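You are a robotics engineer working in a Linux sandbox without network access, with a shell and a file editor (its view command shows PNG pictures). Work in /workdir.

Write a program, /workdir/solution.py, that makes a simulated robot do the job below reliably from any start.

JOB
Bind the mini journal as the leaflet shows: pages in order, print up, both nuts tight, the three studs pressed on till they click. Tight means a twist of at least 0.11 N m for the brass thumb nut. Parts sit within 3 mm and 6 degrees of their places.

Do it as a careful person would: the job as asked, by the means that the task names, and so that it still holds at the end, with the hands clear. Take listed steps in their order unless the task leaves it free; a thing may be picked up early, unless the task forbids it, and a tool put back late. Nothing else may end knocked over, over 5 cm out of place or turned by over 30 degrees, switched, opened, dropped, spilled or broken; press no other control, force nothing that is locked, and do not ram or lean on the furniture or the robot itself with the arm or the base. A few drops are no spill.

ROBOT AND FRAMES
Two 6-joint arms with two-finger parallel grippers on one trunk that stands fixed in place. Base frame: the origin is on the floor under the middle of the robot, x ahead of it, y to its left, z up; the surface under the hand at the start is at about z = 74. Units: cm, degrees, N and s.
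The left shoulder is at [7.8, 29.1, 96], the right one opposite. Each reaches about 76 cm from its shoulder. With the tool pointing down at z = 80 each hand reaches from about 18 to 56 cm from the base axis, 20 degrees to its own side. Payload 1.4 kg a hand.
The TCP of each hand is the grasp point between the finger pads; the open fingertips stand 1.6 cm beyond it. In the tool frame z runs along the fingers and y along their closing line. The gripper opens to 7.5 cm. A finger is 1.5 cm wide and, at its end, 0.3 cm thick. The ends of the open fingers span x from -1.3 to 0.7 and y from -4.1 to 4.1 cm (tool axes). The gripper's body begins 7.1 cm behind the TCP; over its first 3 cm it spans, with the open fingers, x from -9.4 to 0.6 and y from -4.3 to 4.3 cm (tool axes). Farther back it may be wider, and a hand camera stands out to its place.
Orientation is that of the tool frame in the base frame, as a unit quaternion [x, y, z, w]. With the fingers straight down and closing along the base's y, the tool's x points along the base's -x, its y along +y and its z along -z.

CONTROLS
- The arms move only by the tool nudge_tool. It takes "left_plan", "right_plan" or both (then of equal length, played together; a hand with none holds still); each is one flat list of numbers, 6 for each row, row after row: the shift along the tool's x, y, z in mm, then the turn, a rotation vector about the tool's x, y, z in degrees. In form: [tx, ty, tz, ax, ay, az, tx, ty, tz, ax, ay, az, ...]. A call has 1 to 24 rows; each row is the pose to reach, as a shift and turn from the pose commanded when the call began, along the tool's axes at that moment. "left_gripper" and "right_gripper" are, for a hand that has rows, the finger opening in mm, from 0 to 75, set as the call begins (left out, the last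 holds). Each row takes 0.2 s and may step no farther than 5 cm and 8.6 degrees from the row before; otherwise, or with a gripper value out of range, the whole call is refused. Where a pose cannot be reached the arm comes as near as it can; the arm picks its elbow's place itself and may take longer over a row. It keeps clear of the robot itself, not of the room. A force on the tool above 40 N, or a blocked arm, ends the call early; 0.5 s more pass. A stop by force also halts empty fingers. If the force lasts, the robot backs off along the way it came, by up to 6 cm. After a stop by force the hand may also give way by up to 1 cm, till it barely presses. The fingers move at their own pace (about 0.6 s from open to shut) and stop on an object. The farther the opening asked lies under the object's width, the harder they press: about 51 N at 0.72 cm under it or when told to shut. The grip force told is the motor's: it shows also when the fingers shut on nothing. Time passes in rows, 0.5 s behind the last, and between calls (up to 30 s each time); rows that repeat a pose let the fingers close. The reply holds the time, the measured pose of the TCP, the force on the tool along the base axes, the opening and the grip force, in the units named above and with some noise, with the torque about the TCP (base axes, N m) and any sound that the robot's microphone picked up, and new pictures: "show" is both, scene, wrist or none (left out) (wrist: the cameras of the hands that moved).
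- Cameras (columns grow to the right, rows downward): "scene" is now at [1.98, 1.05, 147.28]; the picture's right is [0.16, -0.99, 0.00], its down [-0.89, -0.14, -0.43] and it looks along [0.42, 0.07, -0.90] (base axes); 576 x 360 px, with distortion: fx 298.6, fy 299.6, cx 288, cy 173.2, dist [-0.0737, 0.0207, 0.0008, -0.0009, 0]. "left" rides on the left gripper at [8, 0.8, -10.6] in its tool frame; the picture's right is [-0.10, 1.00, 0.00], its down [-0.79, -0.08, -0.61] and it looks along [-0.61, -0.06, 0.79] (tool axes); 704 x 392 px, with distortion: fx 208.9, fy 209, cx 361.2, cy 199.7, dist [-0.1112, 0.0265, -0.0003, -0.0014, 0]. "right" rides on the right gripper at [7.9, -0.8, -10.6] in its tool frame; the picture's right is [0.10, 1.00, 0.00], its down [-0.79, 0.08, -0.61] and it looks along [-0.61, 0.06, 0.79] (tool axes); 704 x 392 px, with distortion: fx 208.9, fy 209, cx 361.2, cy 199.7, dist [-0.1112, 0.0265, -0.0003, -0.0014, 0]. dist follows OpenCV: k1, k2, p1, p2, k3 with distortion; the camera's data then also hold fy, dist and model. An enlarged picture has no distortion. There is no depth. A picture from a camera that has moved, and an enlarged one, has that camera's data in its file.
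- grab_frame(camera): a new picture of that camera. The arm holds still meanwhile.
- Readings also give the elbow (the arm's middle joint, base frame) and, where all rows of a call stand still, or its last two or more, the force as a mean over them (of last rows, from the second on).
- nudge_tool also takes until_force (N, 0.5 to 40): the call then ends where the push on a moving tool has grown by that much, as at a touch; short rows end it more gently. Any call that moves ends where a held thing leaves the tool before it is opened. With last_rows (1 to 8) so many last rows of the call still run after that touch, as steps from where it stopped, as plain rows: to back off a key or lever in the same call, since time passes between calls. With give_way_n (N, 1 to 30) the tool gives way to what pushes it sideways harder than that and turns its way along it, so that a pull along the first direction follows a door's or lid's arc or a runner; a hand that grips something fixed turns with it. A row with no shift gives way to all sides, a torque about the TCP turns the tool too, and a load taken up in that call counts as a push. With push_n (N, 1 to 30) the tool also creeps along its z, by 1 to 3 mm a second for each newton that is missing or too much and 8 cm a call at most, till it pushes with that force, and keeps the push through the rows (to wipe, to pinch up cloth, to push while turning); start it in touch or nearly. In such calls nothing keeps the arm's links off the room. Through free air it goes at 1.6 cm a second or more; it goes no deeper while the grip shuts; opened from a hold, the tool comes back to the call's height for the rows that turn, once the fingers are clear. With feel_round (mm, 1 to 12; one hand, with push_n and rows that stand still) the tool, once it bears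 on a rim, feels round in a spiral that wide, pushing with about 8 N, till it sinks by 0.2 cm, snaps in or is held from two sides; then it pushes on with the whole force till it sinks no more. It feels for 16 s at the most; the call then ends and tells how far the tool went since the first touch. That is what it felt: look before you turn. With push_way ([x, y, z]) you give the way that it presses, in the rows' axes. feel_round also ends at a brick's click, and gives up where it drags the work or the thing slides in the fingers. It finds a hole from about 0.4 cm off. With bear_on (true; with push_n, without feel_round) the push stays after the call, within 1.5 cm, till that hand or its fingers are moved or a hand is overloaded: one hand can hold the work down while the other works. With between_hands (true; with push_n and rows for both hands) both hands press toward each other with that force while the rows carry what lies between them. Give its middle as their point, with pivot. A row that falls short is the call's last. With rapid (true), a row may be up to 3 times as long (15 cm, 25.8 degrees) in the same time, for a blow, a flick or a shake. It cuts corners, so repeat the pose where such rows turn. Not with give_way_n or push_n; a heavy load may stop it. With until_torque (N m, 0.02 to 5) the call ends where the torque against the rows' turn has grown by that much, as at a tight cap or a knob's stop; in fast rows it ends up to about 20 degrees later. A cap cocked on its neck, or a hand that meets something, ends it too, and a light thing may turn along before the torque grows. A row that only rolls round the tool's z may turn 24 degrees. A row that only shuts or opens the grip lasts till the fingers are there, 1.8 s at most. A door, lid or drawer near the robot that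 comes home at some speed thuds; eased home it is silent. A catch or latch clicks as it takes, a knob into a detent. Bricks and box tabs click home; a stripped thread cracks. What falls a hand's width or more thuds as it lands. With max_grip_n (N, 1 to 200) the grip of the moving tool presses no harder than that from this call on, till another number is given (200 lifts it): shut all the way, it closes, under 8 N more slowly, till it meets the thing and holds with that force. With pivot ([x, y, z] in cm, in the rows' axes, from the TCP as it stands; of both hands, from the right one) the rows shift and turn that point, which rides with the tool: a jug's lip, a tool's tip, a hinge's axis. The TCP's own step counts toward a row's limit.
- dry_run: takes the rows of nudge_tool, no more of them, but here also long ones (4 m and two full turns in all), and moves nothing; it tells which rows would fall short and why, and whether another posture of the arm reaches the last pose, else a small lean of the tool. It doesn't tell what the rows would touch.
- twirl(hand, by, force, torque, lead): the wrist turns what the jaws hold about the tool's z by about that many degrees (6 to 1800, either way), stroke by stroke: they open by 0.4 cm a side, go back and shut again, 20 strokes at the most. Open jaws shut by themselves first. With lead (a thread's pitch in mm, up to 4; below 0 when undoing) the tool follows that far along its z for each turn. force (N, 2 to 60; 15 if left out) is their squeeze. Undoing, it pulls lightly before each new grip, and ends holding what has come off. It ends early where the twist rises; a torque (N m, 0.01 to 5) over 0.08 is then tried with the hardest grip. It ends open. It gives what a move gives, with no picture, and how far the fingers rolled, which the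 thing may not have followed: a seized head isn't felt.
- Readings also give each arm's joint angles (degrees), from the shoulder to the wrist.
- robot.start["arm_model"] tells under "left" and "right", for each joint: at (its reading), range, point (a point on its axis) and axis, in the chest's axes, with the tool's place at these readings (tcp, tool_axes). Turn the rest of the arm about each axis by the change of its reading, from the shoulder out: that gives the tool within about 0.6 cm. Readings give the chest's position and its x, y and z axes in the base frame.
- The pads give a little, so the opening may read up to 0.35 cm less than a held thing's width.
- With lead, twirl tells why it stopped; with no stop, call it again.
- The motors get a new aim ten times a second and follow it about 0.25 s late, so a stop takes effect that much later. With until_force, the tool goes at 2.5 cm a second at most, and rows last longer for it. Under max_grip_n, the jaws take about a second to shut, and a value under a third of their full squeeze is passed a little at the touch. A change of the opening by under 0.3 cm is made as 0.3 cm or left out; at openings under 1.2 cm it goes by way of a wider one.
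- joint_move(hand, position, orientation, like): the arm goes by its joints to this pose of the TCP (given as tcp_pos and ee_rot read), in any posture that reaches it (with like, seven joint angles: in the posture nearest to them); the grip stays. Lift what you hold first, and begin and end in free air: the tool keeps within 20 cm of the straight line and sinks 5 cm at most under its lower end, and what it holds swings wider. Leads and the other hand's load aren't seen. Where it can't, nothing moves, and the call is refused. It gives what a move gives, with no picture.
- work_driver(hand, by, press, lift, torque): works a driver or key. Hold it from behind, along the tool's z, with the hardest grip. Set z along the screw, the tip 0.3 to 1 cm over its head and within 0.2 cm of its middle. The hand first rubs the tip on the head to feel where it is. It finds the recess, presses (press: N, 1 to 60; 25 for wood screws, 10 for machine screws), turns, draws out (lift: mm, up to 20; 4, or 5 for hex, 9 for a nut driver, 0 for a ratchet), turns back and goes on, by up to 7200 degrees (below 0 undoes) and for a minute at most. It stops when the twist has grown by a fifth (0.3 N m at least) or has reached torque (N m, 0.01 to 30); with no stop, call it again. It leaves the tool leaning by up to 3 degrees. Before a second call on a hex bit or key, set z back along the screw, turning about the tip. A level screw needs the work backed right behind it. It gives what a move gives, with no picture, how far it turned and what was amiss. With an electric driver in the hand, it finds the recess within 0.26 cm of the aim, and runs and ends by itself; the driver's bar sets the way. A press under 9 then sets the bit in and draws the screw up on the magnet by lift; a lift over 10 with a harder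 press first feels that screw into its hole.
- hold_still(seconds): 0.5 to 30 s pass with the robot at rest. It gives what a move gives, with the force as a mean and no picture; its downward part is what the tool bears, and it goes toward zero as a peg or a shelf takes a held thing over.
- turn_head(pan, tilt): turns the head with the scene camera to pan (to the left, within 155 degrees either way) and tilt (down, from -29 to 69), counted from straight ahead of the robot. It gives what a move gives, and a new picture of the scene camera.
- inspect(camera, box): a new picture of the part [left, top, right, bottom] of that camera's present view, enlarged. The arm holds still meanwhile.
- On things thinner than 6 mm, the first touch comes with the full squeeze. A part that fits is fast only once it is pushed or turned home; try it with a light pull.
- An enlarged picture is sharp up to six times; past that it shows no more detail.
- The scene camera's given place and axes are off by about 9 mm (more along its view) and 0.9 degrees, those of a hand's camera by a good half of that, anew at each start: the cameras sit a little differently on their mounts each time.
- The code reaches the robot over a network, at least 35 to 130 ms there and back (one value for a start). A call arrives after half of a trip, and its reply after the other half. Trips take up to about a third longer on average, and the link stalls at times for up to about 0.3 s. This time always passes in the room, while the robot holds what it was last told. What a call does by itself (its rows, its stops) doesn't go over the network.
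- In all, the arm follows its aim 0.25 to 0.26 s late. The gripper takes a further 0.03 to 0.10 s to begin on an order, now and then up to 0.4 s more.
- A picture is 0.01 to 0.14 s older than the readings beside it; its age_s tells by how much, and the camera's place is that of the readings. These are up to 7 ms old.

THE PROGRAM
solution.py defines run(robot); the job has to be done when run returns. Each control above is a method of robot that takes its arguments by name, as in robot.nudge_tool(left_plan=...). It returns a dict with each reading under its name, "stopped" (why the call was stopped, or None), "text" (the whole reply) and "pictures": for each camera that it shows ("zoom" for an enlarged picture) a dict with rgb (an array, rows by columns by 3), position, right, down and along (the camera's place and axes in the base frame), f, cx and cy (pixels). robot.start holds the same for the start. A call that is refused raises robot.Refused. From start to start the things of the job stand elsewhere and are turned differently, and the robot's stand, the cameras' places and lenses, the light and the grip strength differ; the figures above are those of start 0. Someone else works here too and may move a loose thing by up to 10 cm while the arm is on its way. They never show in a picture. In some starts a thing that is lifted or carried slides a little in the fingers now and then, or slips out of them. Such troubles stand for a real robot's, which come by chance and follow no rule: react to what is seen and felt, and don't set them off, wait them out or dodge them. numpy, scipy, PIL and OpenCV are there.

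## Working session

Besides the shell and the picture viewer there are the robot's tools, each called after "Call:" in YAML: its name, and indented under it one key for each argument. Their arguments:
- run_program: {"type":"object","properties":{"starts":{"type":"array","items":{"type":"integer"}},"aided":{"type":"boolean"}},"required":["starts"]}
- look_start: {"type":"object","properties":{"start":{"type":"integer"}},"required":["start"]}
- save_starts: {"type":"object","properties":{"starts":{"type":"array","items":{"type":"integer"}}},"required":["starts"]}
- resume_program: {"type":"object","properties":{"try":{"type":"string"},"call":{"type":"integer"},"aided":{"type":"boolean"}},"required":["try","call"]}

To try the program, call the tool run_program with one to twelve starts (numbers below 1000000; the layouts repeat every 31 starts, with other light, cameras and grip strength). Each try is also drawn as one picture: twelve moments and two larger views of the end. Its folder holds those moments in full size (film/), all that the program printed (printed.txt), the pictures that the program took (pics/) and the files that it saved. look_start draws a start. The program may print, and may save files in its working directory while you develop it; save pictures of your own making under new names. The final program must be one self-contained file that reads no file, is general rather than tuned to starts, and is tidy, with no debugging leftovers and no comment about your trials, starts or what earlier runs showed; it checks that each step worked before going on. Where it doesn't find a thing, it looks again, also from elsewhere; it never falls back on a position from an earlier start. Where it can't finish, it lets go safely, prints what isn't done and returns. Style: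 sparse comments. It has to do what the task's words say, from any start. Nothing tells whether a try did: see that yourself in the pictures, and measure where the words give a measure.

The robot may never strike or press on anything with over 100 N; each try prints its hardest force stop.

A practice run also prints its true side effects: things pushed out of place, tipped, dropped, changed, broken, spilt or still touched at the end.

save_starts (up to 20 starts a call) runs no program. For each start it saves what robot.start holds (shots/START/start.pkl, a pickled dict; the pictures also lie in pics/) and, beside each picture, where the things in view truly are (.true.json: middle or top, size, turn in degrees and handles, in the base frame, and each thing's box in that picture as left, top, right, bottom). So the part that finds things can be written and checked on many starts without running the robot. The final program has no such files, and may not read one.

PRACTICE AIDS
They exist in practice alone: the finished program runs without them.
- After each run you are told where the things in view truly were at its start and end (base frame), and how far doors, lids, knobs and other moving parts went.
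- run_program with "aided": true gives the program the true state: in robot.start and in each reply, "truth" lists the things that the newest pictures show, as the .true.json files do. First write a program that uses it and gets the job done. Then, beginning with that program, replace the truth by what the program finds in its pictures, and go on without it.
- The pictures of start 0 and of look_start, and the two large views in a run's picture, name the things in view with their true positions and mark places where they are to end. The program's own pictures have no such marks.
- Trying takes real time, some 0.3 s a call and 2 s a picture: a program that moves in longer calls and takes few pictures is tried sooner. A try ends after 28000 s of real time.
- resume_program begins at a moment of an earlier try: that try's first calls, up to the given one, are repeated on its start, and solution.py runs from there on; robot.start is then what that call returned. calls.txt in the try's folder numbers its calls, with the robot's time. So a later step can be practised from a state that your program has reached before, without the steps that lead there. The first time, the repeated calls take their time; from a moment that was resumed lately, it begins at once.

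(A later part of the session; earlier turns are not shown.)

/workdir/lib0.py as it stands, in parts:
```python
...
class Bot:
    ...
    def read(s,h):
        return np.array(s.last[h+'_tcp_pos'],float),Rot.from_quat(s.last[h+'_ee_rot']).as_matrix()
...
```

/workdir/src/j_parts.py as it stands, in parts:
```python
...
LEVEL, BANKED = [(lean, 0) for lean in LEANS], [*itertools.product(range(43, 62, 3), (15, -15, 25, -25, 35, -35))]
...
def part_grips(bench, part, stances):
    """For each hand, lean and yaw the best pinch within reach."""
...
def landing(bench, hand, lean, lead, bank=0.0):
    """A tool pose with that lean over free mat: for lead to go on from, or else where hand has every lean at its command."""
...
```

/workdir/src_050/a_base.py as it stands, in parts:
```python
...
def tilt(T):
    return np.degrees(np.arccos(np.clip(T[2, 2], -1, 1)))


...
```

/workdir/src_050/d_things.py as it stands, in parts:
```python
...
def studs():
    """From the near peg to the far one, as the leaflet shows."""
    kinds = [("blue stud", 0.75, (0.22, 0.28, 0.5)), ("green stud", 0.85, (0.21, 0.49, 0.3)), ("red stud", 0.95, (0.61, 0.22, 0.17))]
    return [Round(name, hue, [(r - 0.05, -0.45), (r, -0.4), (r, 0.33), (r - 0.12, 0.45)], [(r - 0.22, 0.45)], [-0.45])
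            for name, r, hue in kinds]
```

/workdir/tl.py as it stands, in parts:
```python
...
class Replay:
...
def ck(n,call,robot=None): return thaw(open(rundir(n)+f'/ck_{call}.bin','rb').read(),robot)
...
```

Call:
run_program:
  starts: [248,249,256,258,265,271,273,278]
  aided: true

```text
start 248: the program ran to its end; ended at 1509 s after 863 calls; force stops 0; side effects: none; picture: runs/050_start248/film.png
truly, at the start (base frame, cm): red page middle [30.0, 31.5, 75.8], turned -90.0 degrees; yellow page middle [45.0, -5.4, 75.8], turned -90.0 degrees; blue page middle [45.0, 40.5, 75.8], turned -90.0 degrees; brown page middle [30.0, -14.5, 75.8], turned -90.0 degrees; pink page middle [45.0, 22.5, 75.8], turned -90.0 degrees; green page middle [30.0, 40.6, 75.8], turned -90.0 degrees; orange page middle [30.0, -5.5, 75.8], turned -90.0 degrees; purple page middle [45.0, 31.6, 75.8], turned -90.0 degrees; teal page middle [30.0, 22.5, 75.8], turned -90.0 degrees; rose-printed cover middle [45.0, -14.5, 76.0], turned -90.0 degrees; dark spine strip middle [45.0, -23.0, 75.8], turned -90.0 degrees; red cover stud middle [21.6, 4.7, 74.9], turned -86.0 degrees; green cover stud middle [25.3, 0.6, 75.3], turned 70.0 degrees; blue cover stud middle [23.5, -31.3, 74.4], turned 1.0 degrees; brass thumb nut middle [28.9, -0.1, 75.6], turned 48.0 degrees; brass thumb nut middle [53.6, 13.9, 74.8], turned 90.0 degrees
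truly, at the end (base frame, cm): red page middle [37.5, 8.4, 78.2], turned -91.0 degrees; yellow page middle [37.6, 8.5, 78.4], turned -91.0 degrees; blue page middle [37.5, 8.4, 78.5], turned -90.0 degrees; brown page middle [37.5, 8.5, 78.8], turned -90.0 degrees; pink page middle [37.6, 8.5, 79.0], turned -91.0 degrees; green page middle [37.5, 8.6, 79.1], turned -91.0 degrees; orange page middle [37.5, 8.5, 79.3], turned -91.0 degrees; purple page middle [37.5, 8.5, 79.5], turned -91.0 degrees; teal page middle [37.5, 8.4, 79.6], turned -91.0 degrees; rose-printed cover middle [37.5, 8.5, 80.0], turned -91.0 degrees; dark spine strip middle [37.5, 10.3, 80.0], turned -91.0 degrees; red cover stud middle [41.1, 7.4, 80.4], turned 178.0 degrees; green cover stud middle [37.5, 7.5, 80.4], turned 94.0 degrees; blue cover stud middle [33.9, 7.5, 80.4], turned 71.0 degrees; brass thumb nut middle [41.1, 10.3, 80.8], turned 21.0 degrees; brass thumb nut middle [33.9, 10.4, 80.8], turned 23.0 degrees
The journal is bound.

start 249: the program ran to its end; ended at 1525 s after 715 calls; force stops 0; side effects: none; picture: runs/050_start249/film.png
truly, at the start (base frame, cm): red page middle [35.0, 31.5, 75.8], turned -90.0 degrees; yellow page middle [50.0, -5.4, 75.8], turned -90.0 degrees; blue page middle [50.0, 40.5, 75.8], turned -90.0 degrees; brown page middle [35.0, -14.5, 75.8], turned -90.0 degrees; pink page middle [50.0, 22.5, 75.8], turned -90.0 degrees; green page middle [35.0, 40.6, 75.8], turned -90.0 degrees; orange page middle [35.0, -5.5, 75.8], turned -90.0 degrees; purple page middle [50.0, 31.6, 75.8], turned -90.0 degrees; teal page middle [35.0, 22.5, 75.8], turned -90.0 degrees; rose-printed cover middle [50.0, -14.5, 76.0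], turned -90.0 degrees; dark spine strip middle [50.0, -23.0, 75.8], turned -90.0 degrees; red cover stud middle [31.5, 1.6, 75.3], turned -139.0 degrees; blue cover stud middle [26.6, -17.6, 74.4], turned 2.0 degrees; brass thumb nut middle [48.4, 0.4, 75.6], turned 74.0 degrees; brass thumb nut middle [56.7, 7.8, 75.6], turned 33.0 degrees; journal back board middle [42.5, 8.5, 79.5], turned -90.0 degrees
truly, at the end (base frame, cm): red page middle [42.5, 8.5, 78.2], turned -91.0 degrees; yellow page middle [42.6, 8.6, 78.4], turned -91.0 degrees; blue page middle [42.6, 8.5, 78.5], turned -91.0 degrees; brown page middle [42.5, 8.6, 78.8], turned -91.0 degrees; pink page middle [42.5, 8.6, 79.0], turned -91.0 degrees; green page middle [42.5, 8.6, 79.1], turned -91.0 degrees; orange page middle [42.5, 8.6, 79.3], turned -91.0 degrees; purple page middle [42.5, 8.6, 79.5], turned -91.0 degrees; teal page middle [42.5, 8.5, 79.6], turned -91.0 degrees; rose-printed cover middle [42.5, 8.5, 80.0], turned -91.0 degrees; dark spine strip middle [42.5, 10.4, 80.0], turned -91.0 degrees; red cover stud middle [46.1, 7.5, 80.4], turned 172.0 degrees; green cover stud middle [40.8, 29.9, 75.3], turned -40.0 degrees; blue cover stud middle [38.9, 7.6, 80.4], turned 103.0 degrees; brass thumb nut middle [46.2, 10.4, 80.8], turned -178.0 degrees; brass thumb nut middle [39.0, 10.4, 80.8], turned -43.0 degrees
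Not done: green stud (there is no way to take the green stud).

start 256: the program ran to its end; ended at 1578 s after 961 calls; force stops 0; side effects: none; picture: runs/050_start256/film.png
truly, at the start (base frame, cm): red page middle [45.0, 31.5, 75.8], turned -90.0 degrees; yellow page middle [60.0, -5.4, 75.8], turned -90.0 degrees; blue page middle [60.0, 40.5, 75.8], turned -90.0 degrees; brown page middle [45.0, -14.5, 75.8], turned -90.0 degrees; pink page middle [60.0, 22.5, 75.8], turned -90.0 degrees; green page middle [45.0, 40.6, 75.8], turned -90.0 degrees; orange page middle [45.0, -5.5, 75.8], turned -90.0 degrees; purple page middle [60.0, 31.6, 75.8], turned -90.0 degrees; teal page middle [45.0, 22.5, 75.8], turned -90.0 degrees; rose-printed cover middle [60.0, -14.5, 76.0], turned -90.0 degrees; dark spine strip middle [60.0, -23.0, 75.8], turned -90.0 degrees; red cover stud middle [52.8, 0.4, 75.3], turned 122.0 degrees; green cover stud middle [36.0, 9.1, 74.4], turned 99.0 degrees; blue cover stud middle [43.4, -28.3, 75.3], turned -153.0 degrees; brass thumb nut middle [41.0, 1.9, 75.6], turned -167.0 degrees; journal back board middle [52.5, 8.5, 79.5], turned -90.0 degrees
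truly, at the end (base frame, cm): red page middle [52.5, 8.5, 78.2], turned -91.0 degrees; blue page middle [52.4, 8.5, 78.5], turned -91.0 degrees; brown page middle [52.4, 8.5, 78.8], turned -90.0 degrees; pink page middle [52.4, 8.5, 79.0], turned -90.0 degrees; green page middle [52.4, 8.6, 79.1], turned -90.0 degrees; orange page middle [52.4, 8.6, 79.3], turned -90.0 degrees; teal page middle [52.4, 8.5, 79.6], turned -90.0 degrees; rose-printed cover middle [52.4, 8.5, 80.0], turned -90.0 degrees; dark spine strip middle [52.4, 10.4, 80.0], turned -90.0 degrees; red cover stud middle [56.0, 7.5, 80.4], turned 99.0 degrees; green cover stud middle [52.4, 7.5, 80.4], turned -6.0 degrees; blue cover stud middle [48.8, 7.5, 80.4], turned -112.0 degrees; brass thumb nut middle [48.9, 10.4, 80.8], turned 169.0 degrees; brass thumb nut middle [56.1, 10.4, 80.8], turned 73.0 degrees
The journal is bound.

start 258: the program ran to its end; ended at 1389 s after 892 calls; force stops 0; side effects: none; picture: runs/050_start258/film.png
truly, at the start (base frame, cm): red page middle [35.0, 31.5, 75.8], turned -90.0 degrees; yellow page middle [50.0, -5.4, 75.8], turned -90.0 degrees; blue page middle [50.0, 40.5, 75.8], turned -90.0 degrees; brown page middle [35.0, -14.5, 75.8], turned -90.0 degrees; pink page middle [50.0, 22.5, 75.8], turned -90.0 degrees; green page middle [35.0, 40.6, 75.8], turned -90.0 degrees; orange page middle [35.0, -5.5, 75.8], turned -90.0 degrees; purple page middle [50.0, 31.6, 75.8], turned -90.0 degrees; teal page middle [35.0, 22.5, 75.8], turned -90.0 degrees; rose-printed cover middle [50.0, -14.5, 76.0], turned -90.0 degrees; dark spine strip middle [50.0, -23.0, 75.8], turned -90.0 degrees; green cover stud middle [26.0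, 2.3, 74.4], turned -130.0 degrees; blue cover stud middle [42.1, -30.6, 74.4], turned 159.0 degrees; brass thumb nut middle [60.5, -6.9, 74.7], turned 125.0 degrees; brass thumb nut middle [34.0, -0.4, 75.6], turned -5.0 degrees; journal back board middle [42.5, 8.5, 79.5], turned -90.0 degrees
truly, at the end (base frame, cm): red page middle [42.5, 8.6, 78.2], turned -90.0 degrees; yellow page middle [42.4, 8.7, 78.4], turned -90.0 degrees; blue page middle [42.5, 8.6, 78.5], turned -90.0 degrees; brown page middle [42.4, 8.6, 78.8], turned -90.0 degrees; pink page middle [42.4, 8.6, 79.0], turned -91.0 degrees; green page middle [42.4, 8.7, 79.1], turned -91.0 degrees; orange page middle [42.4, 8.6, 79.3], turned -90.0 degrees; purple page middle [42.5, 8.7, 79.5], turned -90.0 degrees; teal page middle [42.5, 8.6, 79.6], turned -90.0 degrees; rose-printed cover middle [42.5, 8.6, 80.0], turned -90.0 degrees; dark spine strip middle [42.5, 10.5, 80.0], turned -90.0 degrees; red cover stud middle [46.1, 7.6, 80.4], turned -84.0 degrees; green cover stud middle [42.5, 7.6, 80.4], turned -162.0 degrees; blue cover stud middle [38.9, 7.6, 80.4], turned -144.0 degrees; brass thumb nut middle [38.9, 10.5, 80.8], turned -17.0 degrees; brass thumb nut middle [46.1, 10.4, 80.8], turned -28.0 degrees
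The journal is bound.

start 265: the program ran to its end; ended at 1407 s after 902 calls; force stops 0; side effects: none; picture: runs/050_start265/film.png
truly, at the start (base frame, cm): red page middle [35.0, 31.5, 75.8], turned -90.0 degrees; yellow page middle [50.0, -5.4, 75.8], turned -90.0 degrees; blue page middle [50.0, 40.5, 75.8], turned -90.0 degrees; brown page middle [35.0, -14.5, 75.8], turned -90.0 degrees; pink page middle [50.0, 22.5, 75.8], turned -90.0 degrees; green page middle [35.0, 40.6, 75.8], turned -90.0 degrees; orange page middle [35.0, -5.5, 75.8], turned -90.0 degrees; purple page middle [50.0, 31.6, 75.8], turned -90.0 degrees; teal page middle [35.0, 22.5, 75.8], turned -90.0 degrees; rose-printed cover middle [50.0, -14.5, 76.0], turned -90.0 degrees; dark spine strip middle [50.0, -23.0, 75.8], turned -90.0 degrees; red cover stud middle [30.1, 14.9, 75.3], turned 119.0 degrees; green cover stud middle [32.9, 3.7, 75.3], turned -95.0 degrees; blue cover stud middle [58.2, -15.0, 74.8], turned -23.0 degrees; brass thumb nut middle [58.7, 1.0, 74.8], turned -92.0 degrees; brass thumb nut middle [54.7, 7.5, 75.6], turned -84.0 degrees
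truly, at the end (base frame, cm): red page middle [42.5, 8.6, 78.2], turned -91.0 degrees; yellow page middle [42.4, 8.7, 78.4], turned -91.0 degrees; blue page middle [42.5, 8.6, 78.5], turned -91.0 degrees; brown page middle [42.5, 8.6, 78.8], turned -91.0 degrees; pink page middle [42.5, 8.6, 79.0], turned -91.0 degrees; green page middle [42.5, 8.7, 79.1], turned -91.0 degrees; orange page middle [42.5, 8.6, 79.3], turned -91.0 degrees; purple page middle [42.5, 8.7, 79.5], turned -91.0 degrees; teal page middle [42.4, 8.6, 79.6], turned -91.0 degrees; rose-printed cover middle [42.4, 8.6, 80.0], turned -91.0 degrees; dark spine strip middle [42.5, 10.5, 80.0], turned -91.0 degrees; red cover stud middle [46.0, 7.5, 80.4], turned 71.0 degrees; green cover stud middle [42.4, 7.6, 80.4], turned -77.0 degrees; blue cover stud middle [38.8, 7.6, 80.4], turned 43.0 degrees; brass thumb nut middle [46.1, 10.4, 80.8], turned 15.0 degrees; brass thumb nut middle [38.9, 10.5, 80.8], turned 81.0 degrees
The journal is bound.

start 271: the program ran to its end; ended at 1317 s after 830 calls; force stops 0; side effects: none; picture: runs/050_start271/film.png
truly, at the start (base frame, cm): red page middle [40.0, 21.5, 75.8], turned -90.0 degrees; yellow page middle [55.0, -15.4, 75.8], turned -90.0 degrees; blue page middle [55.0, 30.5, 75.8], turned -90.0 degrees; brown page middle [40.0, -24.5, 75.8], turned -90.0 degrees; pink page middle [55.0, 12.5, 75.8], turned -90.0 degrees; green page middle [40.0, 30.6, 75.8], turned -90.0 degrees; orange page middle [40.0, -15.5, 75.8], turned -90.0 degrees; purple page middle [55.0, 21.6, 75.8], turned -90.0 degrees; teal page middle [40.0, 12.5, 75.8], turned -90.0 degrees; rose-printed cover middle [55.0, -24.5, 76.0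], turned -90.0 degrees; dark spine strip middle [55.0, -33.0, 75.8], turned -90.0 degrees; red cover stud middle [58.7, -8.7, 75.3], turned -69.0 degrees; green cover stud middle [51.9, -9.0, 75.3], turned 155.0 degrees; blue cover stud middle [32.0, -37.9, 74.7], turned -75.0 degrees; brass thumb nut middle [37.7, 1.4, 75.6], turned 153.0 degrees; brass thumb nut middle [41.9, -9.0, 75.6], turned 95.0 degrees
truly, at the end (base frame, cm): red page middle [47.5, -1.6, 78.2], turned -90.0 degrees; blue page middle [47.5, -1.6, 78.5], turned -90.0 degrees; brown page middle [47.5, -1.6, 78.8], turned -90.0 degrees; pink page middle [47.6, -1.6, 79.0], turned -90.0 degrees; green page middle [47.6, -1.5, 79.1], turned -90.0 degrees; orange page middle [47.6, -1.6, 79.3], turned -90.0 degrees; purple page middle [47.5, -1.6, 79.5], turned -90.0 degrees; teal page middle [47.5, -1.6, 79.6], turned -90.0 degrees; rose-printed cover middle [47.5, -1.6, 80.0], turned -90.0 degrees; dark spine strip middle [47.5, 0.2, 80.0], turned -90.0 degrees; red cover stud middle [51.1, -2.7, 80.4], turned -42.0 degrees; green cover stud middle [47.5, -2.6, 80.4], turned -170.0 degrees; blue cover stud middle [43.9, -2.6, 80.4], turned 153.0 degrees; brass thumb nut middle [51.1, 0.3, 80.8], turned 70.0 degrees; brass thumb nut middle [43.9, 0.3, 80.8], turned 72.0 degrees
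The journal is bound.

start 273: the program ran to its end; ended at 1484 s after 943 calls; force stops 0; side effects: none; picture: runs/050_start273/film.png
truly, at the start (base frame, cm): red page middle [45.0, 31.5, 75.8], turned -90.0 degrees; yellow page middle [60.0, -5.4, 75.8], turned -90.0 degrees; blue page middle [60.0, 40.5, 75.8], turned -90.0 degrees; brown page middle [45.0, -14.4, 75.8], turned -90.0 degrees; pink page middle [60.0, 22.5, 75.8], turned -90.0 degrees; green page middle [45.0, 40.6, 75.8], turned -90.0 degrees; orange page middle [45.0, -5.5, 75.8], turned -90.0 degrees; purple page middle [60.0, 31.6, 75.8], turned -90.0 degrees; teal page middle [45.0, 22.5, 75.8], turned -90.0 degrees; rose-printed cover middle [60.0, -14.5, 76.0], turned -90.0 degrees; dark spine strip middle [60.0, -23.0, 75.8], turned -90.0 degrees; red cover stud middle [36.3, -7.8, 74.4], turned -99.0 degrees; green cover stud middle [48.1, 1.0, 75.3], turned -68.0 degrees; blue cover stud middle [51.7, -26.7, 75.3], turned 72.0 degrees; brass thumb nut middle [69.3, 0.3, 74.7], turned 64.0 degrees; brass thumb nut middle [35.9, -0.9, 74.8], turned -85.0 degrees
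truly, at the end (base frame, cm): red page middle [52.5, 8.5, 78.2], turned -90.0 degrees; yellow page middle [52.6, 8.5, 78.4], turned -90.0 degrees; blue page middle [52.5, 8.5, 78.5], turned -90.0 degrees; brown page middle [52.6, 8.5, 78.8], turned -90.0 degrees; pink page middle [52.6, 8.5, 79.0], turned -90.0 degrees; green page middle [52.6, 8.6, 79.1], turned -90.0 degrees; orange page middle [52.5, 8.5, 79.3], turned -90.0 degrees; purple page middle [52.5, 8.5, 79.5], turned -90.0 degrees; teal page middle [52.6, 8.5, 79.6], turned -90.0 degrees; rose-printed cover middle [52.6, 8.5, 80.0], turned -90.0 degrees; dark spine strip middle [52.6, 10.3, 80.0], turned -90.0 degrees; red cover stud middle [56.2, 7.5, 80.4], turned -154.0 degrees; green cover stud middle [52.6, 7.5, 80.4], turned -44.0 degrees; blue cover stud middle [49.0, 7.5, 80.4], turned 53.0 degrees; brass thumb nut middle [49.0, 10.4, 80.8], turned -26.0 degrees; brass thumb nut middle [56.2, 10.4, 80.8], turned 15.0 degrees
The journal is bound.

start 278: the program ran to its end; ended at 1597 s after 977 calls; force stops 0; side effects: none; picture: runs/050_start278/film.png
truly, at the start (base frame, cm): red page middle [40.0, 16.5, 75.8], turned -90.0 degrees; yellow page middle [55.0, -20.4, 75.8], turned -90.0 degrees; blue page middle [55.0, 25.5, 75.8], turned -90.0 degrees; brown page middle [40.0, -29.5, 75.8], turned -90.0 degrees; pink page middle [55.0, 7.5, 75.8], turned -90.0 degrees; green page middle [40.0, 25.6, 75.8], turned -90.0 degrees; orange page middle [40.0, -20.5, 75.8], turned -90.0 degrees; purple page middle [55.0, 16.6, 75.8], turned -90.0 degrees; teal page middle [40.0, 7.5, 75.8], turned -90.0 degrees; rose-printed cover middle [55.0, -29.5,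 76.0], turned -90.0 degrees; dark spine strip middle [55.0, -38.0, 75.8], turned -90.0 degrees; red cover stud middle [61.9, -5.9, 75.3], turned 23.0 degrees; green cover stud middle [35.9, -11.4, 75.3], turned -170.0 degrees; blue cover stud middle [35.6, -46.3, 74.4], turned -37.0 degrees; brass thumb nut middle [63.5, -16.8, 74.7], turned -177.0 degrees; brass thumb nut middle [41.7, -14.0, 75.6], turned 69.0 degrees
truly, at the end (base frame, cm): red page middle [47.4, -6.5, 78.2], turned -91.0 degrees; yellow page middle [47.3, -6.4, 78.4], turned -91.0 degrees; blue page middle [47.3, -6.5, 78.5], turned -91.0 degrees; brown page middle [47.3, -6.4, 78.8], turned -91.0 degrees; pink page middle [47.4, -6.5, 79.0], turned -91.0 degrees; green page middle [47.4, -6.4, 79.1], turned -91.0 degrees; orange page middle [47.5, -6.4, 79.3], turned -91.0 degrees; purple page middle [47.3, -6.4, 79.5], turned -91.0 degrees; teal page middle [47.3, -6.5, 79.6], turned -91.0 degrees; rose-printed cover middle [47.3, -6.5, 80.0], turned -91.0 degrees; dark spine strip middle [47.4, -4.5, 80.0], turned -91.0 degrees; red cover stud middle [50.9, -7.6, 80.4], turned 35.0 degrees; green cover stud middle [47.3, -7.5, 80.4], turned 112.0 degrees; blue cover stud middle [43.7, -7.4, 80.4], turned -155.0 degrees; brass thumb nut middle [51.1, -4.6, 80.8], turned 116.0 degrees; brass thumb nut middle [43.9, -4.5, 80.8], turned 106.0 degrees
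The journal is bound.
```

```bash
cd /workdir; for d in runs/050_*; do echo "$(basename $d): "; grep -E "TROUBLE|REFUSED" $d/dbg.txt | cut -c1-150 | head -8; done; awk '/DONE blue stud/{f=1} f' runs/050_start249/dbg.txt | cut -c1-220 | head -50; python3 t87.py | grep -E "050|err"
```

```text
050_start248: 
[348 591] TROUBLE the fingers can't get at the near nut
[374 655] TROUBLE the fingers missed the near nut
[382 671] TROUBLE the near nut isn't where it was expected
[646 1230] TROUBLE the right hand was stopped: out of reach
050_start249: 
[638 1079] TROUBLE there is no way to take the green stud
[641 1103] TROUBLE there is no way to take the green stud
[644 1126] TROUBLE there is no way to take the green stud
[647 1151] TROUBLE there is no way to take the green stud
[649 1172] TROUBLE there is no way to take the green stud
[651 1193] TROUBLE there is no way to take the green stud
[653 1216] TROUBLE there is no way to take the green stud
[655 1238] TROUBLE there is no way to take the green stud
050_start256: 
[566 945] TROUBLE the far nut isn't where it was expected
050_start258: 
[394 555] TROUBLE the right hand was stopped: stopped in row 6 (right hand): the held thing left the tool; the commanded pose is now the measured one
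[699 1157] TROUBLE the blue stud isn't where it was expected
050_start265: 
[198 282] TROUBLE the left hand was stopped: stopped in row 5 (left hand): the held thing left the tool; the commanded pose is now the measured one
[217 306] TROUBLE the left hand was stopped: stopped in row 3 (left hand): the held thing left the tool; the commanded pose is now the measured one
[238 333] TROUBLE the left hand was stopped: stopped in row 3 (left hand): the held thing left the tool; the commanded pose is now the measured one
[257 358] TROUBLE the left hand was stopped: stopped in row 4 (left hand): the held thing left the tool; the commanded pose is now the measured one
[277 384] TROUBLE the left hand was stopped: stopped in row 4 (left hand): the held thing left the tool; the commanded pose is now the measured one
[296 409] TROUBLE the left hand was stopped: stopped in row 4 (left hand): the held thing left the tool; the commanded pose is now the measured one
[609 927] TROUBLE the far nut isn't where it was expected
050_start271: 
050_start273: 
[793 1295] TROUBLE the blue stud isn't where it was expected
050_start278: 
[159 261] TROUBLE the right hand was stopped: stopped in row 15 (right hand): the held thing left the tool; the commanded pose is now the measured one
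[193 312] TROUBLE the right hand was stopped: stopped in row 14 (right hand): the held thing left the tool; the commanded pose is now the measured one
[318 513] TROUBLE the right hand was stopped: stopped in row 12 (right hand): the held thing left the tool; the commanded pose is now the measured one
[602 1015] DONE blue stud
[602 1015] CHECKPOINT 602
[605 1018]    lies [15.53 -6.24 74.84] tilt 83.13 -1.16 [1.71, 1.66, 1.64] 0.97 False 31 [([58.0, 2.3, 74.8], -87.0, 83)]
[605 1018] == green stud 10.01 right lean 47 yaw -1.16 cost 2.54 then 40 1 [ -2.23 -30.39] 1.7 1.6 bank 0
[610 1034]    lies [15.48 -6.22 74.83] tilt 95.93 -179.74 [1.41, 1.4, 1.38] 0.91 False 12 [([58.0, 2.3, 74.8], -87.0, 83)]
[610 1034] == green stud 5.93 left lean 30 yaw 0.26 cost 3.05 then -35 0 [-1.49 21.87] 1.7 1.6 bank 0
[617 1053]    lies [15.45 -6.23 74.84] tilt 95.4 -179.31 [1.34, 1.32, 1.3] 0.94 False 22 [([58.0, 2.3, 74.8], -87.0, 83)]
[620 1057]    between [-0.   -0.03 -0.  ] 0.91 16
[622 1059]    settled [-0.05  0.08  0.04  0.57 -0.29  1.01] 42.4
[625 1063]    grounded [1.0, -0.7, -0.2]
[627 1063]    watch [15.37 -6.4  74.83] slip [-0.07 -0.    0.24 -0.1   0.43  0.5 ] 0.59 17
[630 1069]    watch [-1.83 21.29 77.26] slip [ 0.01  0.    0.   -0.05 -0.   -0.02] 0.85 69
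[633 1072]    set down [-1.93 21.12 76.14] 30.73 [-0.03 -0.09 -0.04 -0.2   0.65 -0.19]
[638 1079]    lies [-1.63 21.43 75.35] tilt 179.99 20.61 [2.0, 1.37, 0.86] 0.82 True 112 [([40.8, 29.9, 75.3], -40.0, 180)]
[638 1079] TROUBLE there is no way to take the green stud
[641 1103] TROUBLE there is no way to take the green stud
[644 1126] TROUBLE there is no way to take the green stud
[647 1151] TROUBLE there is no way to take the green stud
[649 1172] TROUBLE there is no way to take the green stud
[651 1193] TROUBLE there is no way to take the green stud
[653 1216] TROUBLE there is no way to take the green stud
[655 1238] TROUBLE there is no way to take the green stud
[657 1258] TROUBLE there is no way to take the green stud
[659 1280] TROUBLE there is no way to take the green stud
[661 1303] TROUBLE there is no way to take the green stud
[663 1327] TROUBLE there is no way to take the green stud
[665 1348] TROUBLE there is no way to take the green stud
[667 1369] TROUBLE there is no way to take the green stud
[669 1388] TROUBLE there is no way to take the green stud
[671 1409] TROUBLE there is no way to take the green stud
[673 1432] TROUBLE there is no way to take the green stud
[675 1455] TROUBLE there is no way to take the green stud
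[677 1477] CHECKPOINT 677
[680 1482]    lies [-11.    -6.86  75.35] tilt 0.02 123.89 [2.32, 1.4, 1.36] 0.97 True 61 [([31.5, 1.6, 75.3], -139.0, 0)]
[680 1482] == red stud -0.81 left lean 0 yaw 310 cost 1.19 then None 0 None 1.9 1.6 bank 0
[684 1494]    still [ 0. -0.  0.] 0.95 38
[687 1496]    between [ 0. -0.  0.] 0.85 27
[688 1497]    settled [ 0.03 -0.05 -0.07  0.16 -0.01 -0.52] 88.2
[692 1503]    grounded [0.7, -0.4, 3.2]
[694 1503]    watch [-11.08  -6.77  75.35] slip [-0.04  0.04  0.03  0.7   0.42  0.09] 0.62 32
[697 1508]    watch [ 3.61 -1.   82.71] slip [-0.   -0.    0.   -0.02  0.04 -0.  ] 0.72 81
[698 1508]    pin [ 3.54 -0.99 80.14] [-0.07 -0.04] 0.93
[700 1508]    watch [ 3.66 -0.98 82.72] slip [-0.  0.  0.  0. -0. -0.] 0.72 81
[700 1508]    line [ 6.87 -5.92 -0.02 -4.81  0.04 -0.13 -0.02] 59.1
[703 1510]    watch [ 3.61 -0.98 80.9 ] slip [ 0.    0.   -0.    0.07 -0.   -0.01] 0.7 71
[703 1510]    line [-0.52 -0.58  0.    0.67 -0.03 -0.04 -0.01] 62.3
[706 1512]    watch [ 3.55 -0.94 80.57] slip [ 0.   -0.    0.    0.05 -0.01 -0.  ] 0.72 68
[706 1512]    dip [ 0.01  0.05 -0.2 ] 0.12 [0.3, 0.5, 0.5]
[707 1513]    press 8 [-1.8, -0.5, 6.6] [ 3.49 -0.92 81.9 ] None None
[708 1515]    press 12 [1.6, -1.4, 11.7] [ 3.51 -0.94 81.8 ] None None
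stud 143 err mean [ 0.02  0.02 -0.04] sd [0.04 0.06 0.08]
nut 91 err mean [ 0.03  0.02 -0.02] sd [0.06 0.05 0.05]
```

```bash
cd /workdir; cat > t91.py <<'E'
exec(open('tl.py').read())
say=print
R=Replay('50_249'); b=ck('50_249',677,R); t=b.studs[1]; print(t.T[:3,3],tilt(t.T),[(x.name,x.T[:3,3]) for x in b.things[11:]])
t0=time.time(); g=part_grips(b,t,LEVEL); print(len(g),time.time()-t0,sorted({(x.hand.side,x.lean) for x in g}))
for h in b.hands:
    for lean in (-35,0,45): 
        t0=time.time(); s=landing(b,h,lean,None); print(h.side,lean,None if s is None else s[:3,3],time.time()-t0)
E
python3 t91.py; sed -n '/\[1[6-9][0-9] /,/\[33[0-9] /p' runs/050_start265/dbg.txt | cut -c1-200 | head -90
```

```text
[-1.63 21.43 75.35] 179.9935907159458 [('near nut', array([-3.59,  2.04, 80.82])), ('far nut', array([ 3.67,  1.89, 80.82])), ('blue stud', array([-3.62, -0.85, 80.41])), ('green stud', array([-1.63, 21.43, 75.35])), ('red stud', array([-10.94,  -6.85,  75.35]))]
409 5.870755672454834 [('left', -35), ('left', -30), ('left', -25), ('left', -20), ('left', -15), ('left', -10), ('left', -5), ('left', 0), ('left', 5), ('left', 10), ('left', 15), ('left', 20), ('left', 25), ('left', 30), ('left', 35), ('left', 40), ('left', 45), ('left', 47), ('left', 49), ('left', 51)]
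left -35 None 0.5899243354797363
left 0 None 0.9107131958007812
left 45 None 0.9545197486877441
right -35 [ -1.79 -32.49  76.89] 0.07115054130554199
right 0 [ -2.   -31.5   76.86] 0.09854292869567871
right 45 [ -2.25 -30.28  76.77] 0.09890341758728027
[160 230]    watch [ 0.27 -0.03 81.77] slip [ 0.   -0.   -0.   -0.04 -0.01 -0.01] 0.98 74
[160 230]    line [-0.07  0.12  0.01 -0.07 -0.46 -0.05 -0.19 -0.02  0.05 -0.04] 75.3
[162 232]    watch [-0.04  0.13 80.75] slip [ 0.01 -0.    0.    0.03  0.06  0.02] 0.94 71
[162 232]    dip [-0.12  0.05 -0.36 -0.12  0.1  -0.42] [1.3, -0.6, -0.4]
[166 237] posts [-3.53  1.98] [3.67 1.97] 1.0 0.95 91
[166 237]    laid [ 0.05 -0.02  0.    0.05 -0.03  0.  ] [0.04 0.01 0.11] 0.94 91 [([42.6, 8.5, 79.0], -90.0, 0)]
[166 237] DONE pink page
[166 237] CHECKPOINT 166
[166 237] == green page -0.6 left lean 0.0 [0.  0.  1.3] None
[169 243]    lying [-7.51 32.13 75.91] [ 0.19  0.11 -0.05] 0.97 37
[169 243]    flat 0.05 0.98
[171 245]    lying [-7.51 32.13 75.88] [0.75 0.15 0.04] 0.95 31
[171 245]    flat 0.02 0.95
[173 247]    watch [-7.49 32.17 75.89] slip [-0.03 -0.01  0.02  0.07  0.   -0.02] 0.94 28
[173 247]    took 5.36 depth 0.32
[176 254]    watch [ 0.15  0.13 83.07] slip [-0.01  0.   -0.   -0.    0.01  0.06] 0.91 74
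[176 254]    line [ 5.86 -3.08 -0.81  5.86 -2.94  0.34 -4.09 -0.13 -0.08  0.01] 73.0
[178 256]    watch [ 0.2   0.04 81.75] slip [ 0.01  0.01  0.01 -0.    0.05 -0.02] 0.94 73
[178 256]    line [ 0.54  0.54 -0.04  0.54  0.61  0.04 -0.11  0.   -0.02  0.  ] 75.1
[181 259]    watch [-0.06  0.18 80.81] slip [ 0.01 -0.01  0.    0.02  0.09 -0.04] 0.9 72
[181 259]    dip [-0.12  0.   -0.31 -0.13 -0.01 -0.37] [0.1, -0.5, -0.6]
[185 264] posts [-3.57  1.97] [3.65 1.99] 0.9 0.98 97
[185 264]    laid [ 0.   -0.06  0.    0.   -0.02  0.  ] [ 0.14 -0.01  0.21] 0.82 97 [([42.6, 8.6, 79.1], -90.0, 0)]
[185 264] DONE green page
[185 264] CHECKPOINT 185
[185 264] == orange page -0.6 left lean 0.0 [0.  0.  1.3] None
[188 268]    lying [ -7.49 -13.95  75.89] [-0.03  0.1   0.05] 0.93 61
[188 268]    flat 0.03 0.93
[190 270]    lying [ -7.49 -13.96  75.89] [0.01 0.11 0.01] 0.93 46
[190 270]    flat 0.03 0.93
[195 276]    watch [ -7.48 -13.97  75.88] slip [ 0.   -0.01  0.01  0.01  0.05 -0.01] 0.95 45
[195 276]    took 5.5 depth 0.3
[197 280]    watch [ 0.04  0.12 82.81] slip [ 0.   -0.   -0.    0.06  0.1   0.01] 0.95 88
[197 280]    line [ 6.11 -3.53 -0.88  6.1  -3.34  0.34 -3.29 -0.21 -0.19  0.01] 73.9
[198 282] TROUBLE the left hand was stopped: stopped in row 5 (left hand): the held thing left the tool; the commanded pose is now the measured one
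[206 291]    found [ 0.4  -1.21 79.37] [ 0.34 -0.01  1.45] [1.67, 1.67, 1.67, 1.67] 0.96 [([42.9, 7.3, 79.3], -89.0, 0)]
[206 291] == orange page 1.4 left lean 0.0 [0.  0.  1.6] None
[209 296]    lying [ 0.4  -1.2  79.37] [-0.04  0.13  1.43] 0.95 90
[209 296]    flat -1.89 0.19
[211 298]    lying [ 0.4  -1.2  79.35] [0.03 0.08 1.43] 0.97 70
[211 298]    flat -1.91 0.31
[214 302]    touch [-0.1   0.01 -0.06  0.17  0.28 -0.05] [1.3, -1.3, 1.2]
[216 304]    watch [ 0.26 -1.12 79.38] slip [-0.21 -0.02  0.   -0.09  0.05 -0.09] 0.96 77
[216 304]    took 5.47 depth 0.06
[217 306] TROUBLE the left hand was stopped: stopped in row 3 (left hand): the held thing left the tool; the commanded pose is now the measured one
[225 316]    found [ 0.15 -1.07 79.36] [ 0.12 -0.06  0.  ] [1.63, 1.63, 1.63, 1.63] 0.94 [([42.6, 7.4, 79.3], -90.0, 0)]
[225 316] == orange page 1.4 left lean 0.0 [0.  0.  1.6] None
[228 321]    lying [ 0.15 -1.07 79.35] [0.23 0.04 0.06] 0.99 93
[228 321]    flat -1.91 0.38
[230 323]    lying [ 0.15 -1.07 79.36] [0.09 0.1  0.05] 0.95 73
[230 323]    flat -1.9 0.39
[235 330]    touch [-0.05 -0.1  -0.07  0.2   0.33  0.02] [2.0, -1.3, 1.3]
[237 332]    watch [ 0.14 -1.04 79.38] slip [-0.11 -0.02 -0.04  0.02  0.12 -0.11] 0.96 74
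[237 332]    took 5.47 depth 0.06
[238 333] TROUBLE the left hand was stopped: stopped in row 3 (left hand): the held thing left the tool; the commanded pose is now the measured one
[246 343]    found [ 0.11 -1.12 79.36] [ 0.26 -0.02  0.48] [1.66, 1.65, 1.65, 1.65] 0.96 [([42.6, 7.4, 79.3], -90.0, 0)]
[246 343] == orange page 1.4 left lean 0.0 [0.  0.  1.6] None
[249 348]    lying [ 0.11 -1.11 79.35] [0.12 0.05 0.49] 0.97 93
[249 348]    flat -1.91 0.35
[251 350]    lying [ 0.1  -1.11 79.36] [0.11 0.14 0.5 ] 0.97 73
[251 350]    flat -1.9 0.35
[254 354]    touch [-0.28 -0.06 -0.1   0.32  0.69 -0.31] [-2.4, 0.9, 0.1]
[256 356]    watch [ 0.06 -1.05 79.38] slip [-0.14 -0.02 -0.02  0.06 -0.02 -0.48] 0.97 72
[256 356]    took 5.47 depth 0.08
[257 358] TROUBLE the left hand was stopped: stopped in row 4 (left hand): the held thing left the tool; the commanded pose is now the measured one
[265 368]    found [ 0.03 -1.12 79.37] [ 0.29 -0.06  0.43] [1.64, 1.64, 1.64, 1.63] 0.95 [([42.5, 7.4, 79.3], -90.0, 0)]
[265 368] == orange page 1.4 left lean 0.0 [0.  0.  1.6] None
[268 373]    lying [ 0.04 -1.11 79.35] [0.09 0.03 0.42] 0.99 92
[268 373]    flat -1.91 0.38
[270 374]    lying [ 0.03 -1.11 79.37] [0.08 0.17 0.46] 0.98 71
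[270 374]    flat -1.89 0.42
[274 380]    touch [-0.14  0.01 -0.03  0.4   0.52 -0.06] [0.2, -0.8, 0.9]
[276 382]    watch [ 0.01 -1.07 79.36] slip [-0.   -0.01 -0.02  0.04 -0.   -0.03] 0.98 71
[276 382]    took 5.47 depth 0.05
[277 384] TROUBLE the left hand was stopped: stopped in row 4 (left hand): the held thing left the tool; the commanded pose is now the measured one
[285 394]    found [-0.06 -1.11 79.37] [ 0.25 -0.25  0.38] [1.59, 1.59, 1.59, 1.59] 0.94 [([42.4, 7.4, 79.3], -90.0, 0)]
[285 394] == orange page 1.4 left lean 0.0 [0.  0.  1.6] None
[288 398]    lying [-0.06 -1.1  79.36] [0.1  0.04 0.38] 0.99 95
[288 398]    flat -1.9 0.38
[290 400]    lying [-0.07 -1.1  79.37] [0.08 0.14 0.4 ] 0.96 74
[290 400]    flat -1.89 0.42
[293 405]    touch [-0.18 -0.17 -0.04  0.35  0.25 -0.35] [1.8, -0.6, 0.5]
[295 407]    watch [-0.13 -1.1  79.36] slip [-0.11 -0.01 -0.    0.03  0.02 -0.24] 0.98 74
[295 407]    took 5.47 depth 0.05
[296 409] TROUBLE the left hand was stopped: stopped in row 4 (left hand): the held thing left the tool; the commanded pose is now the measured one
[304 418]    found [-0.26 -1.27 79.36] [ 0.46 -0.11  0.27] [1.56, 1.56, 1.56, 1.56] 0.94 [([42.2, 7.2, 79.3], -90.0, 0)]
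[304 418] == orange page 1.4 left lean 0.0 [0.  0.  1.6] None
[307 423]    lying [-0.26 -1.27 79.36] [-0.33 -0.27  0.15] 0.99 95
[307 423]    flat -0.04 0.99
[309 425]    lying [-0.26 -1.27 79.35] [-0.02 -0.05  0.2 ] 0.95 76
```

```bash
cd /workdir; awk '/DONE spine/{f=1} f' runs/050_start248/dbg.txt | cut -c1-200 | head -42; sed -n '/\[63[0-9] /,/\[66[0-9] /p' runs/050_start248/dbg.txt | cut -c1-200 | head -14
```

```text
[312 452] DONE spine strip
[312 452] CHECKPOINT 312
[315 456]    lies [16.09  5.35 74.89] tilt 89.94 -0.29 [1.77, 1.75, 1.52] 0.88 False 73 [([28.9, -0.1, 75.6], 48.0, 0), ([53.6, 13.9, 74.8], 90.0, 90)]
[315 456] == near nut 13.24 right lean 51 yaw 89.71 cost 6.39 then 0 1 [ -2. -28.] 1.4 1.6 bank 0
[321 488]    lies [16.16  6.3  75.04] tilt 90.04 -0.35 [0.65, 0.61, 0.49] 0.83 False 21 [([28.9, -0.1, 75.6], 48.0, 0), ([53.6, 13.9, 74.8], 90.0, 90)]
[321 488] == near nut 14.88 right lean 51 yaw 79.65 cost 7.17 then 51 1 [ -2.53 -36.26] 1.4 1.6 bank 0
[325 511]    lies [16.03  5.12 74.91] tilt 89.98 -0.49 [1.45, 1.43, 1.14] 0.77 False 19 [([28.9, -0.1, 75.6], 48.0, 0), ([53.6, 13.9, 74.8], 90.0, 90)]
[325 511] == near nut 16.29 right lean 51 yaw 89.51 cost 9.44 then 0 1 [ -2. -28.] 1.4 1.6 bank 0
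[329 533]    lies [16.24  6.03 74.99] tilt 89.56 -0.43 [1.21, 1.17, 1.11] 0.83 False 21 [([28.9, -0.1, 75.6], 48.0, 0), ([53.6, 13.9, 74.8], 90.0, 90)]
[329 533] == near nut 19.73 right lean 51 yaw 79.57 cost 12.06 then 47 1 [ -2.44 -26.79] 1.4 1.6 bank 0
[333 554]    lies [16.04  5.17 74.91] tilt 89.96 -0.65 [1.52, 1.51, 1.34] 0.8 False 20 [([28.9, -0.1, 75.6], 48.0, 0), ([53.6, 13.9, 74.8], 90.0, 90)]
[333 554] == near nut 19.32 right lean 51 yaw 89.35 cost 12.47 then 0 1 [ -2. -28.] 1.4 1.6 bank 0
[337 578]    lies [16.08  5.25 74.88] tilt 90.02 -0.51 [1.65, 1.49, 1.35] 0.87 False 21 [([28.9, -0.1, 75.6], 48.0, 0), ([53.6, 13.9, 74.8], 90.0, 90)]
[340 581]    between [-0.   -0.02 -0.02] 0.73 9
[348 591]    settled [-0.35 -0.12 -0.56 -0.47  0.92  0.3 ] 25.8
[348 591] TROUBLE the fingers can't get at the near nut
[356 606]    lies [16.07  5.38 74.89] tilt 90.01 -0.15 [1.72, 1.72, 1.67] 0.9 False 73 [([28.9, -0.1, 75.6], 48.0, 0), ([53.6, 13.9, 74.8], 90.0, 90)]
[356 606] == near nut 21.78 right lean 51 yaw 89.85 cost 14.93 then 0 1 [ -2. -28.] 1.4 1.6 bank 0
[362 641]    lies [16.08  5.29 74.87] tilt 89.98 -0.62 [1.73, 1.71, 1.66] 0.88 False 23 [([28.9, -0.1, 75.6], 48.0, 0), ([53.6, 13.9, 74.8], 90.0, 90)]
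[365 643]    between [-0.01 -0.   -0.01] 0.82 12
[373 653]    settled [ 0.06 -0.01  0.22 -0.24 -0.15  0.01] 23.0
[374 655] TROUBLE the fingers missed the near nut
[382 671] TROUBLE the near nut isn't where it was expected
[391 682]    leaflet [24.37  0.26] 14.0
[391 682]    spot near nut 0.99 [19.31 12.28 74.7 ]
[395 693]    lies [19.18 12.24 74.89] tilt 90.57 -101.78 [2.58, 2.53, 1.56] 0.92 True 40 [([28.9, -0.1, 75.6], 48.0, 0), ([56.7, 20.7, 74.8], -12.0, 90)]
[395 693] == near nut 4.41 left lean -30 yaw -101.78 cost 2.19 then 51 0 [0.99 9.58] 1.78 1.6 bank 0
[399 700]    still [ 0.17 -0.03  0.  ] 0.85 32
[402 702]    between [-0.09 -0.02 -0.  ] 0.78 23
[402 702]    settled [-0.06  0.04  0.04 -0.17  0.18 -0.02] 28.7
[404 705]    grounded [1.7, -1.0, -0.9]
[406 705]    watch [19.27 12.15 74.89] slip [ 0.01 -0.02  0.57 -0.18 -0.06  0.09] 0.7 26
[410 713]    watch [ 1.66 10.23 76.89] slip [ 0.02 -0.03 -0.    0.01  0.01 -0.01] 0.52 10
[412 715]    set down [ 1.64 10.38 75.75] 10.42 [ 0.23 -0.05  0.07  0.36 -0.05 -0.02]
[417 723]    lies [ 1.4  10.15 75.6 ] tilt 0.01 148.3 [2.31, 1.19, 0.88] 0.67 True 103 [([28.9, -0.1, 75.6], 48.0, 0), ([38.9, 18.7, 75.6], 110.0, 0)]
[417 723] == near nut -1.45 left lean 0 yaw 340 cost 0.55 then None 0 None 1.78 1.6 bank 0
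[421 734]    still [-0.01  0.02  0.  ] 0.67 58
[424 736]    between [-0.   -0.04  0.  ] 0.78 44
[424 736]    settled [-0.03  0.01 -0.03  0.    0.02 -0.  ] 101.7
[428 742]    grounded [-0.8, -0.4, 2.5]
[430 742]    watch [ 1.4  10.16 75.6 ] slip [-0.04 -0.02  0.01  1.55 -0.48  0.01] 0.57 42
[433 746]    watch [-3.6   1.8  83.65] slip [ 0.01  0.01 -0.    0.11  0.11  0.01] 0.7 147
[632 1205]    snug 9 -0.02
[633 1206]       twist 0.07 1.57 51.0 [64.0, 23.0]
[634 1208]       twist 0.14 1.57 51.3 [50.0, 23.0]
[635 1210]       twist 0.25 1.57 51.1 [35.0, 23.0]
[636 1212]       twist 0.33 1.57 51.5 [21.0, 23.0]
[636 1212]    stroke 14 0.33 96.8 [([41.2, 10.3, 80.8], 21.0, 0), ([34.0, 10.4, 80.8], 23.0, 0)]
[641 1215]    sits [ 0.01  0.01 -0.01  0.23  0.26  0.  ] 0.83 77
[641 1215] DONE far nut
[641 1215] CHECKPOINT 641
[645 1224]    lies [-13.96 -39.71  74.45] tilt 0.01 97.38 [1.73, 1.22, 1.18] 0.83 False 49 [([23.5, -31.3, 74.4], 1.0, 0)]
[645 1224] == blue stud 1.91 right lean -10 yaw 70 cost 1.58 then -10 0 [ -7.2  -10.56] 1.5 1.6 bank 0
[646 1230] TROUBLE the right hand was stopped: out of reach
[649 1233] == blue stud 2.21 right lean -5 yaw 300 cost 2.05 then -5 0 [ -7.36 -10.45] 1.5 1.6 bank 0
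[653 1241]    lies [-13.95 -39.71  74.45] tilt 0.01 43.7 [1.5, 0.97, 0.9] 0.75 False 27 [([23.5, -31.3, 74.4], 1.0, 0)]
```

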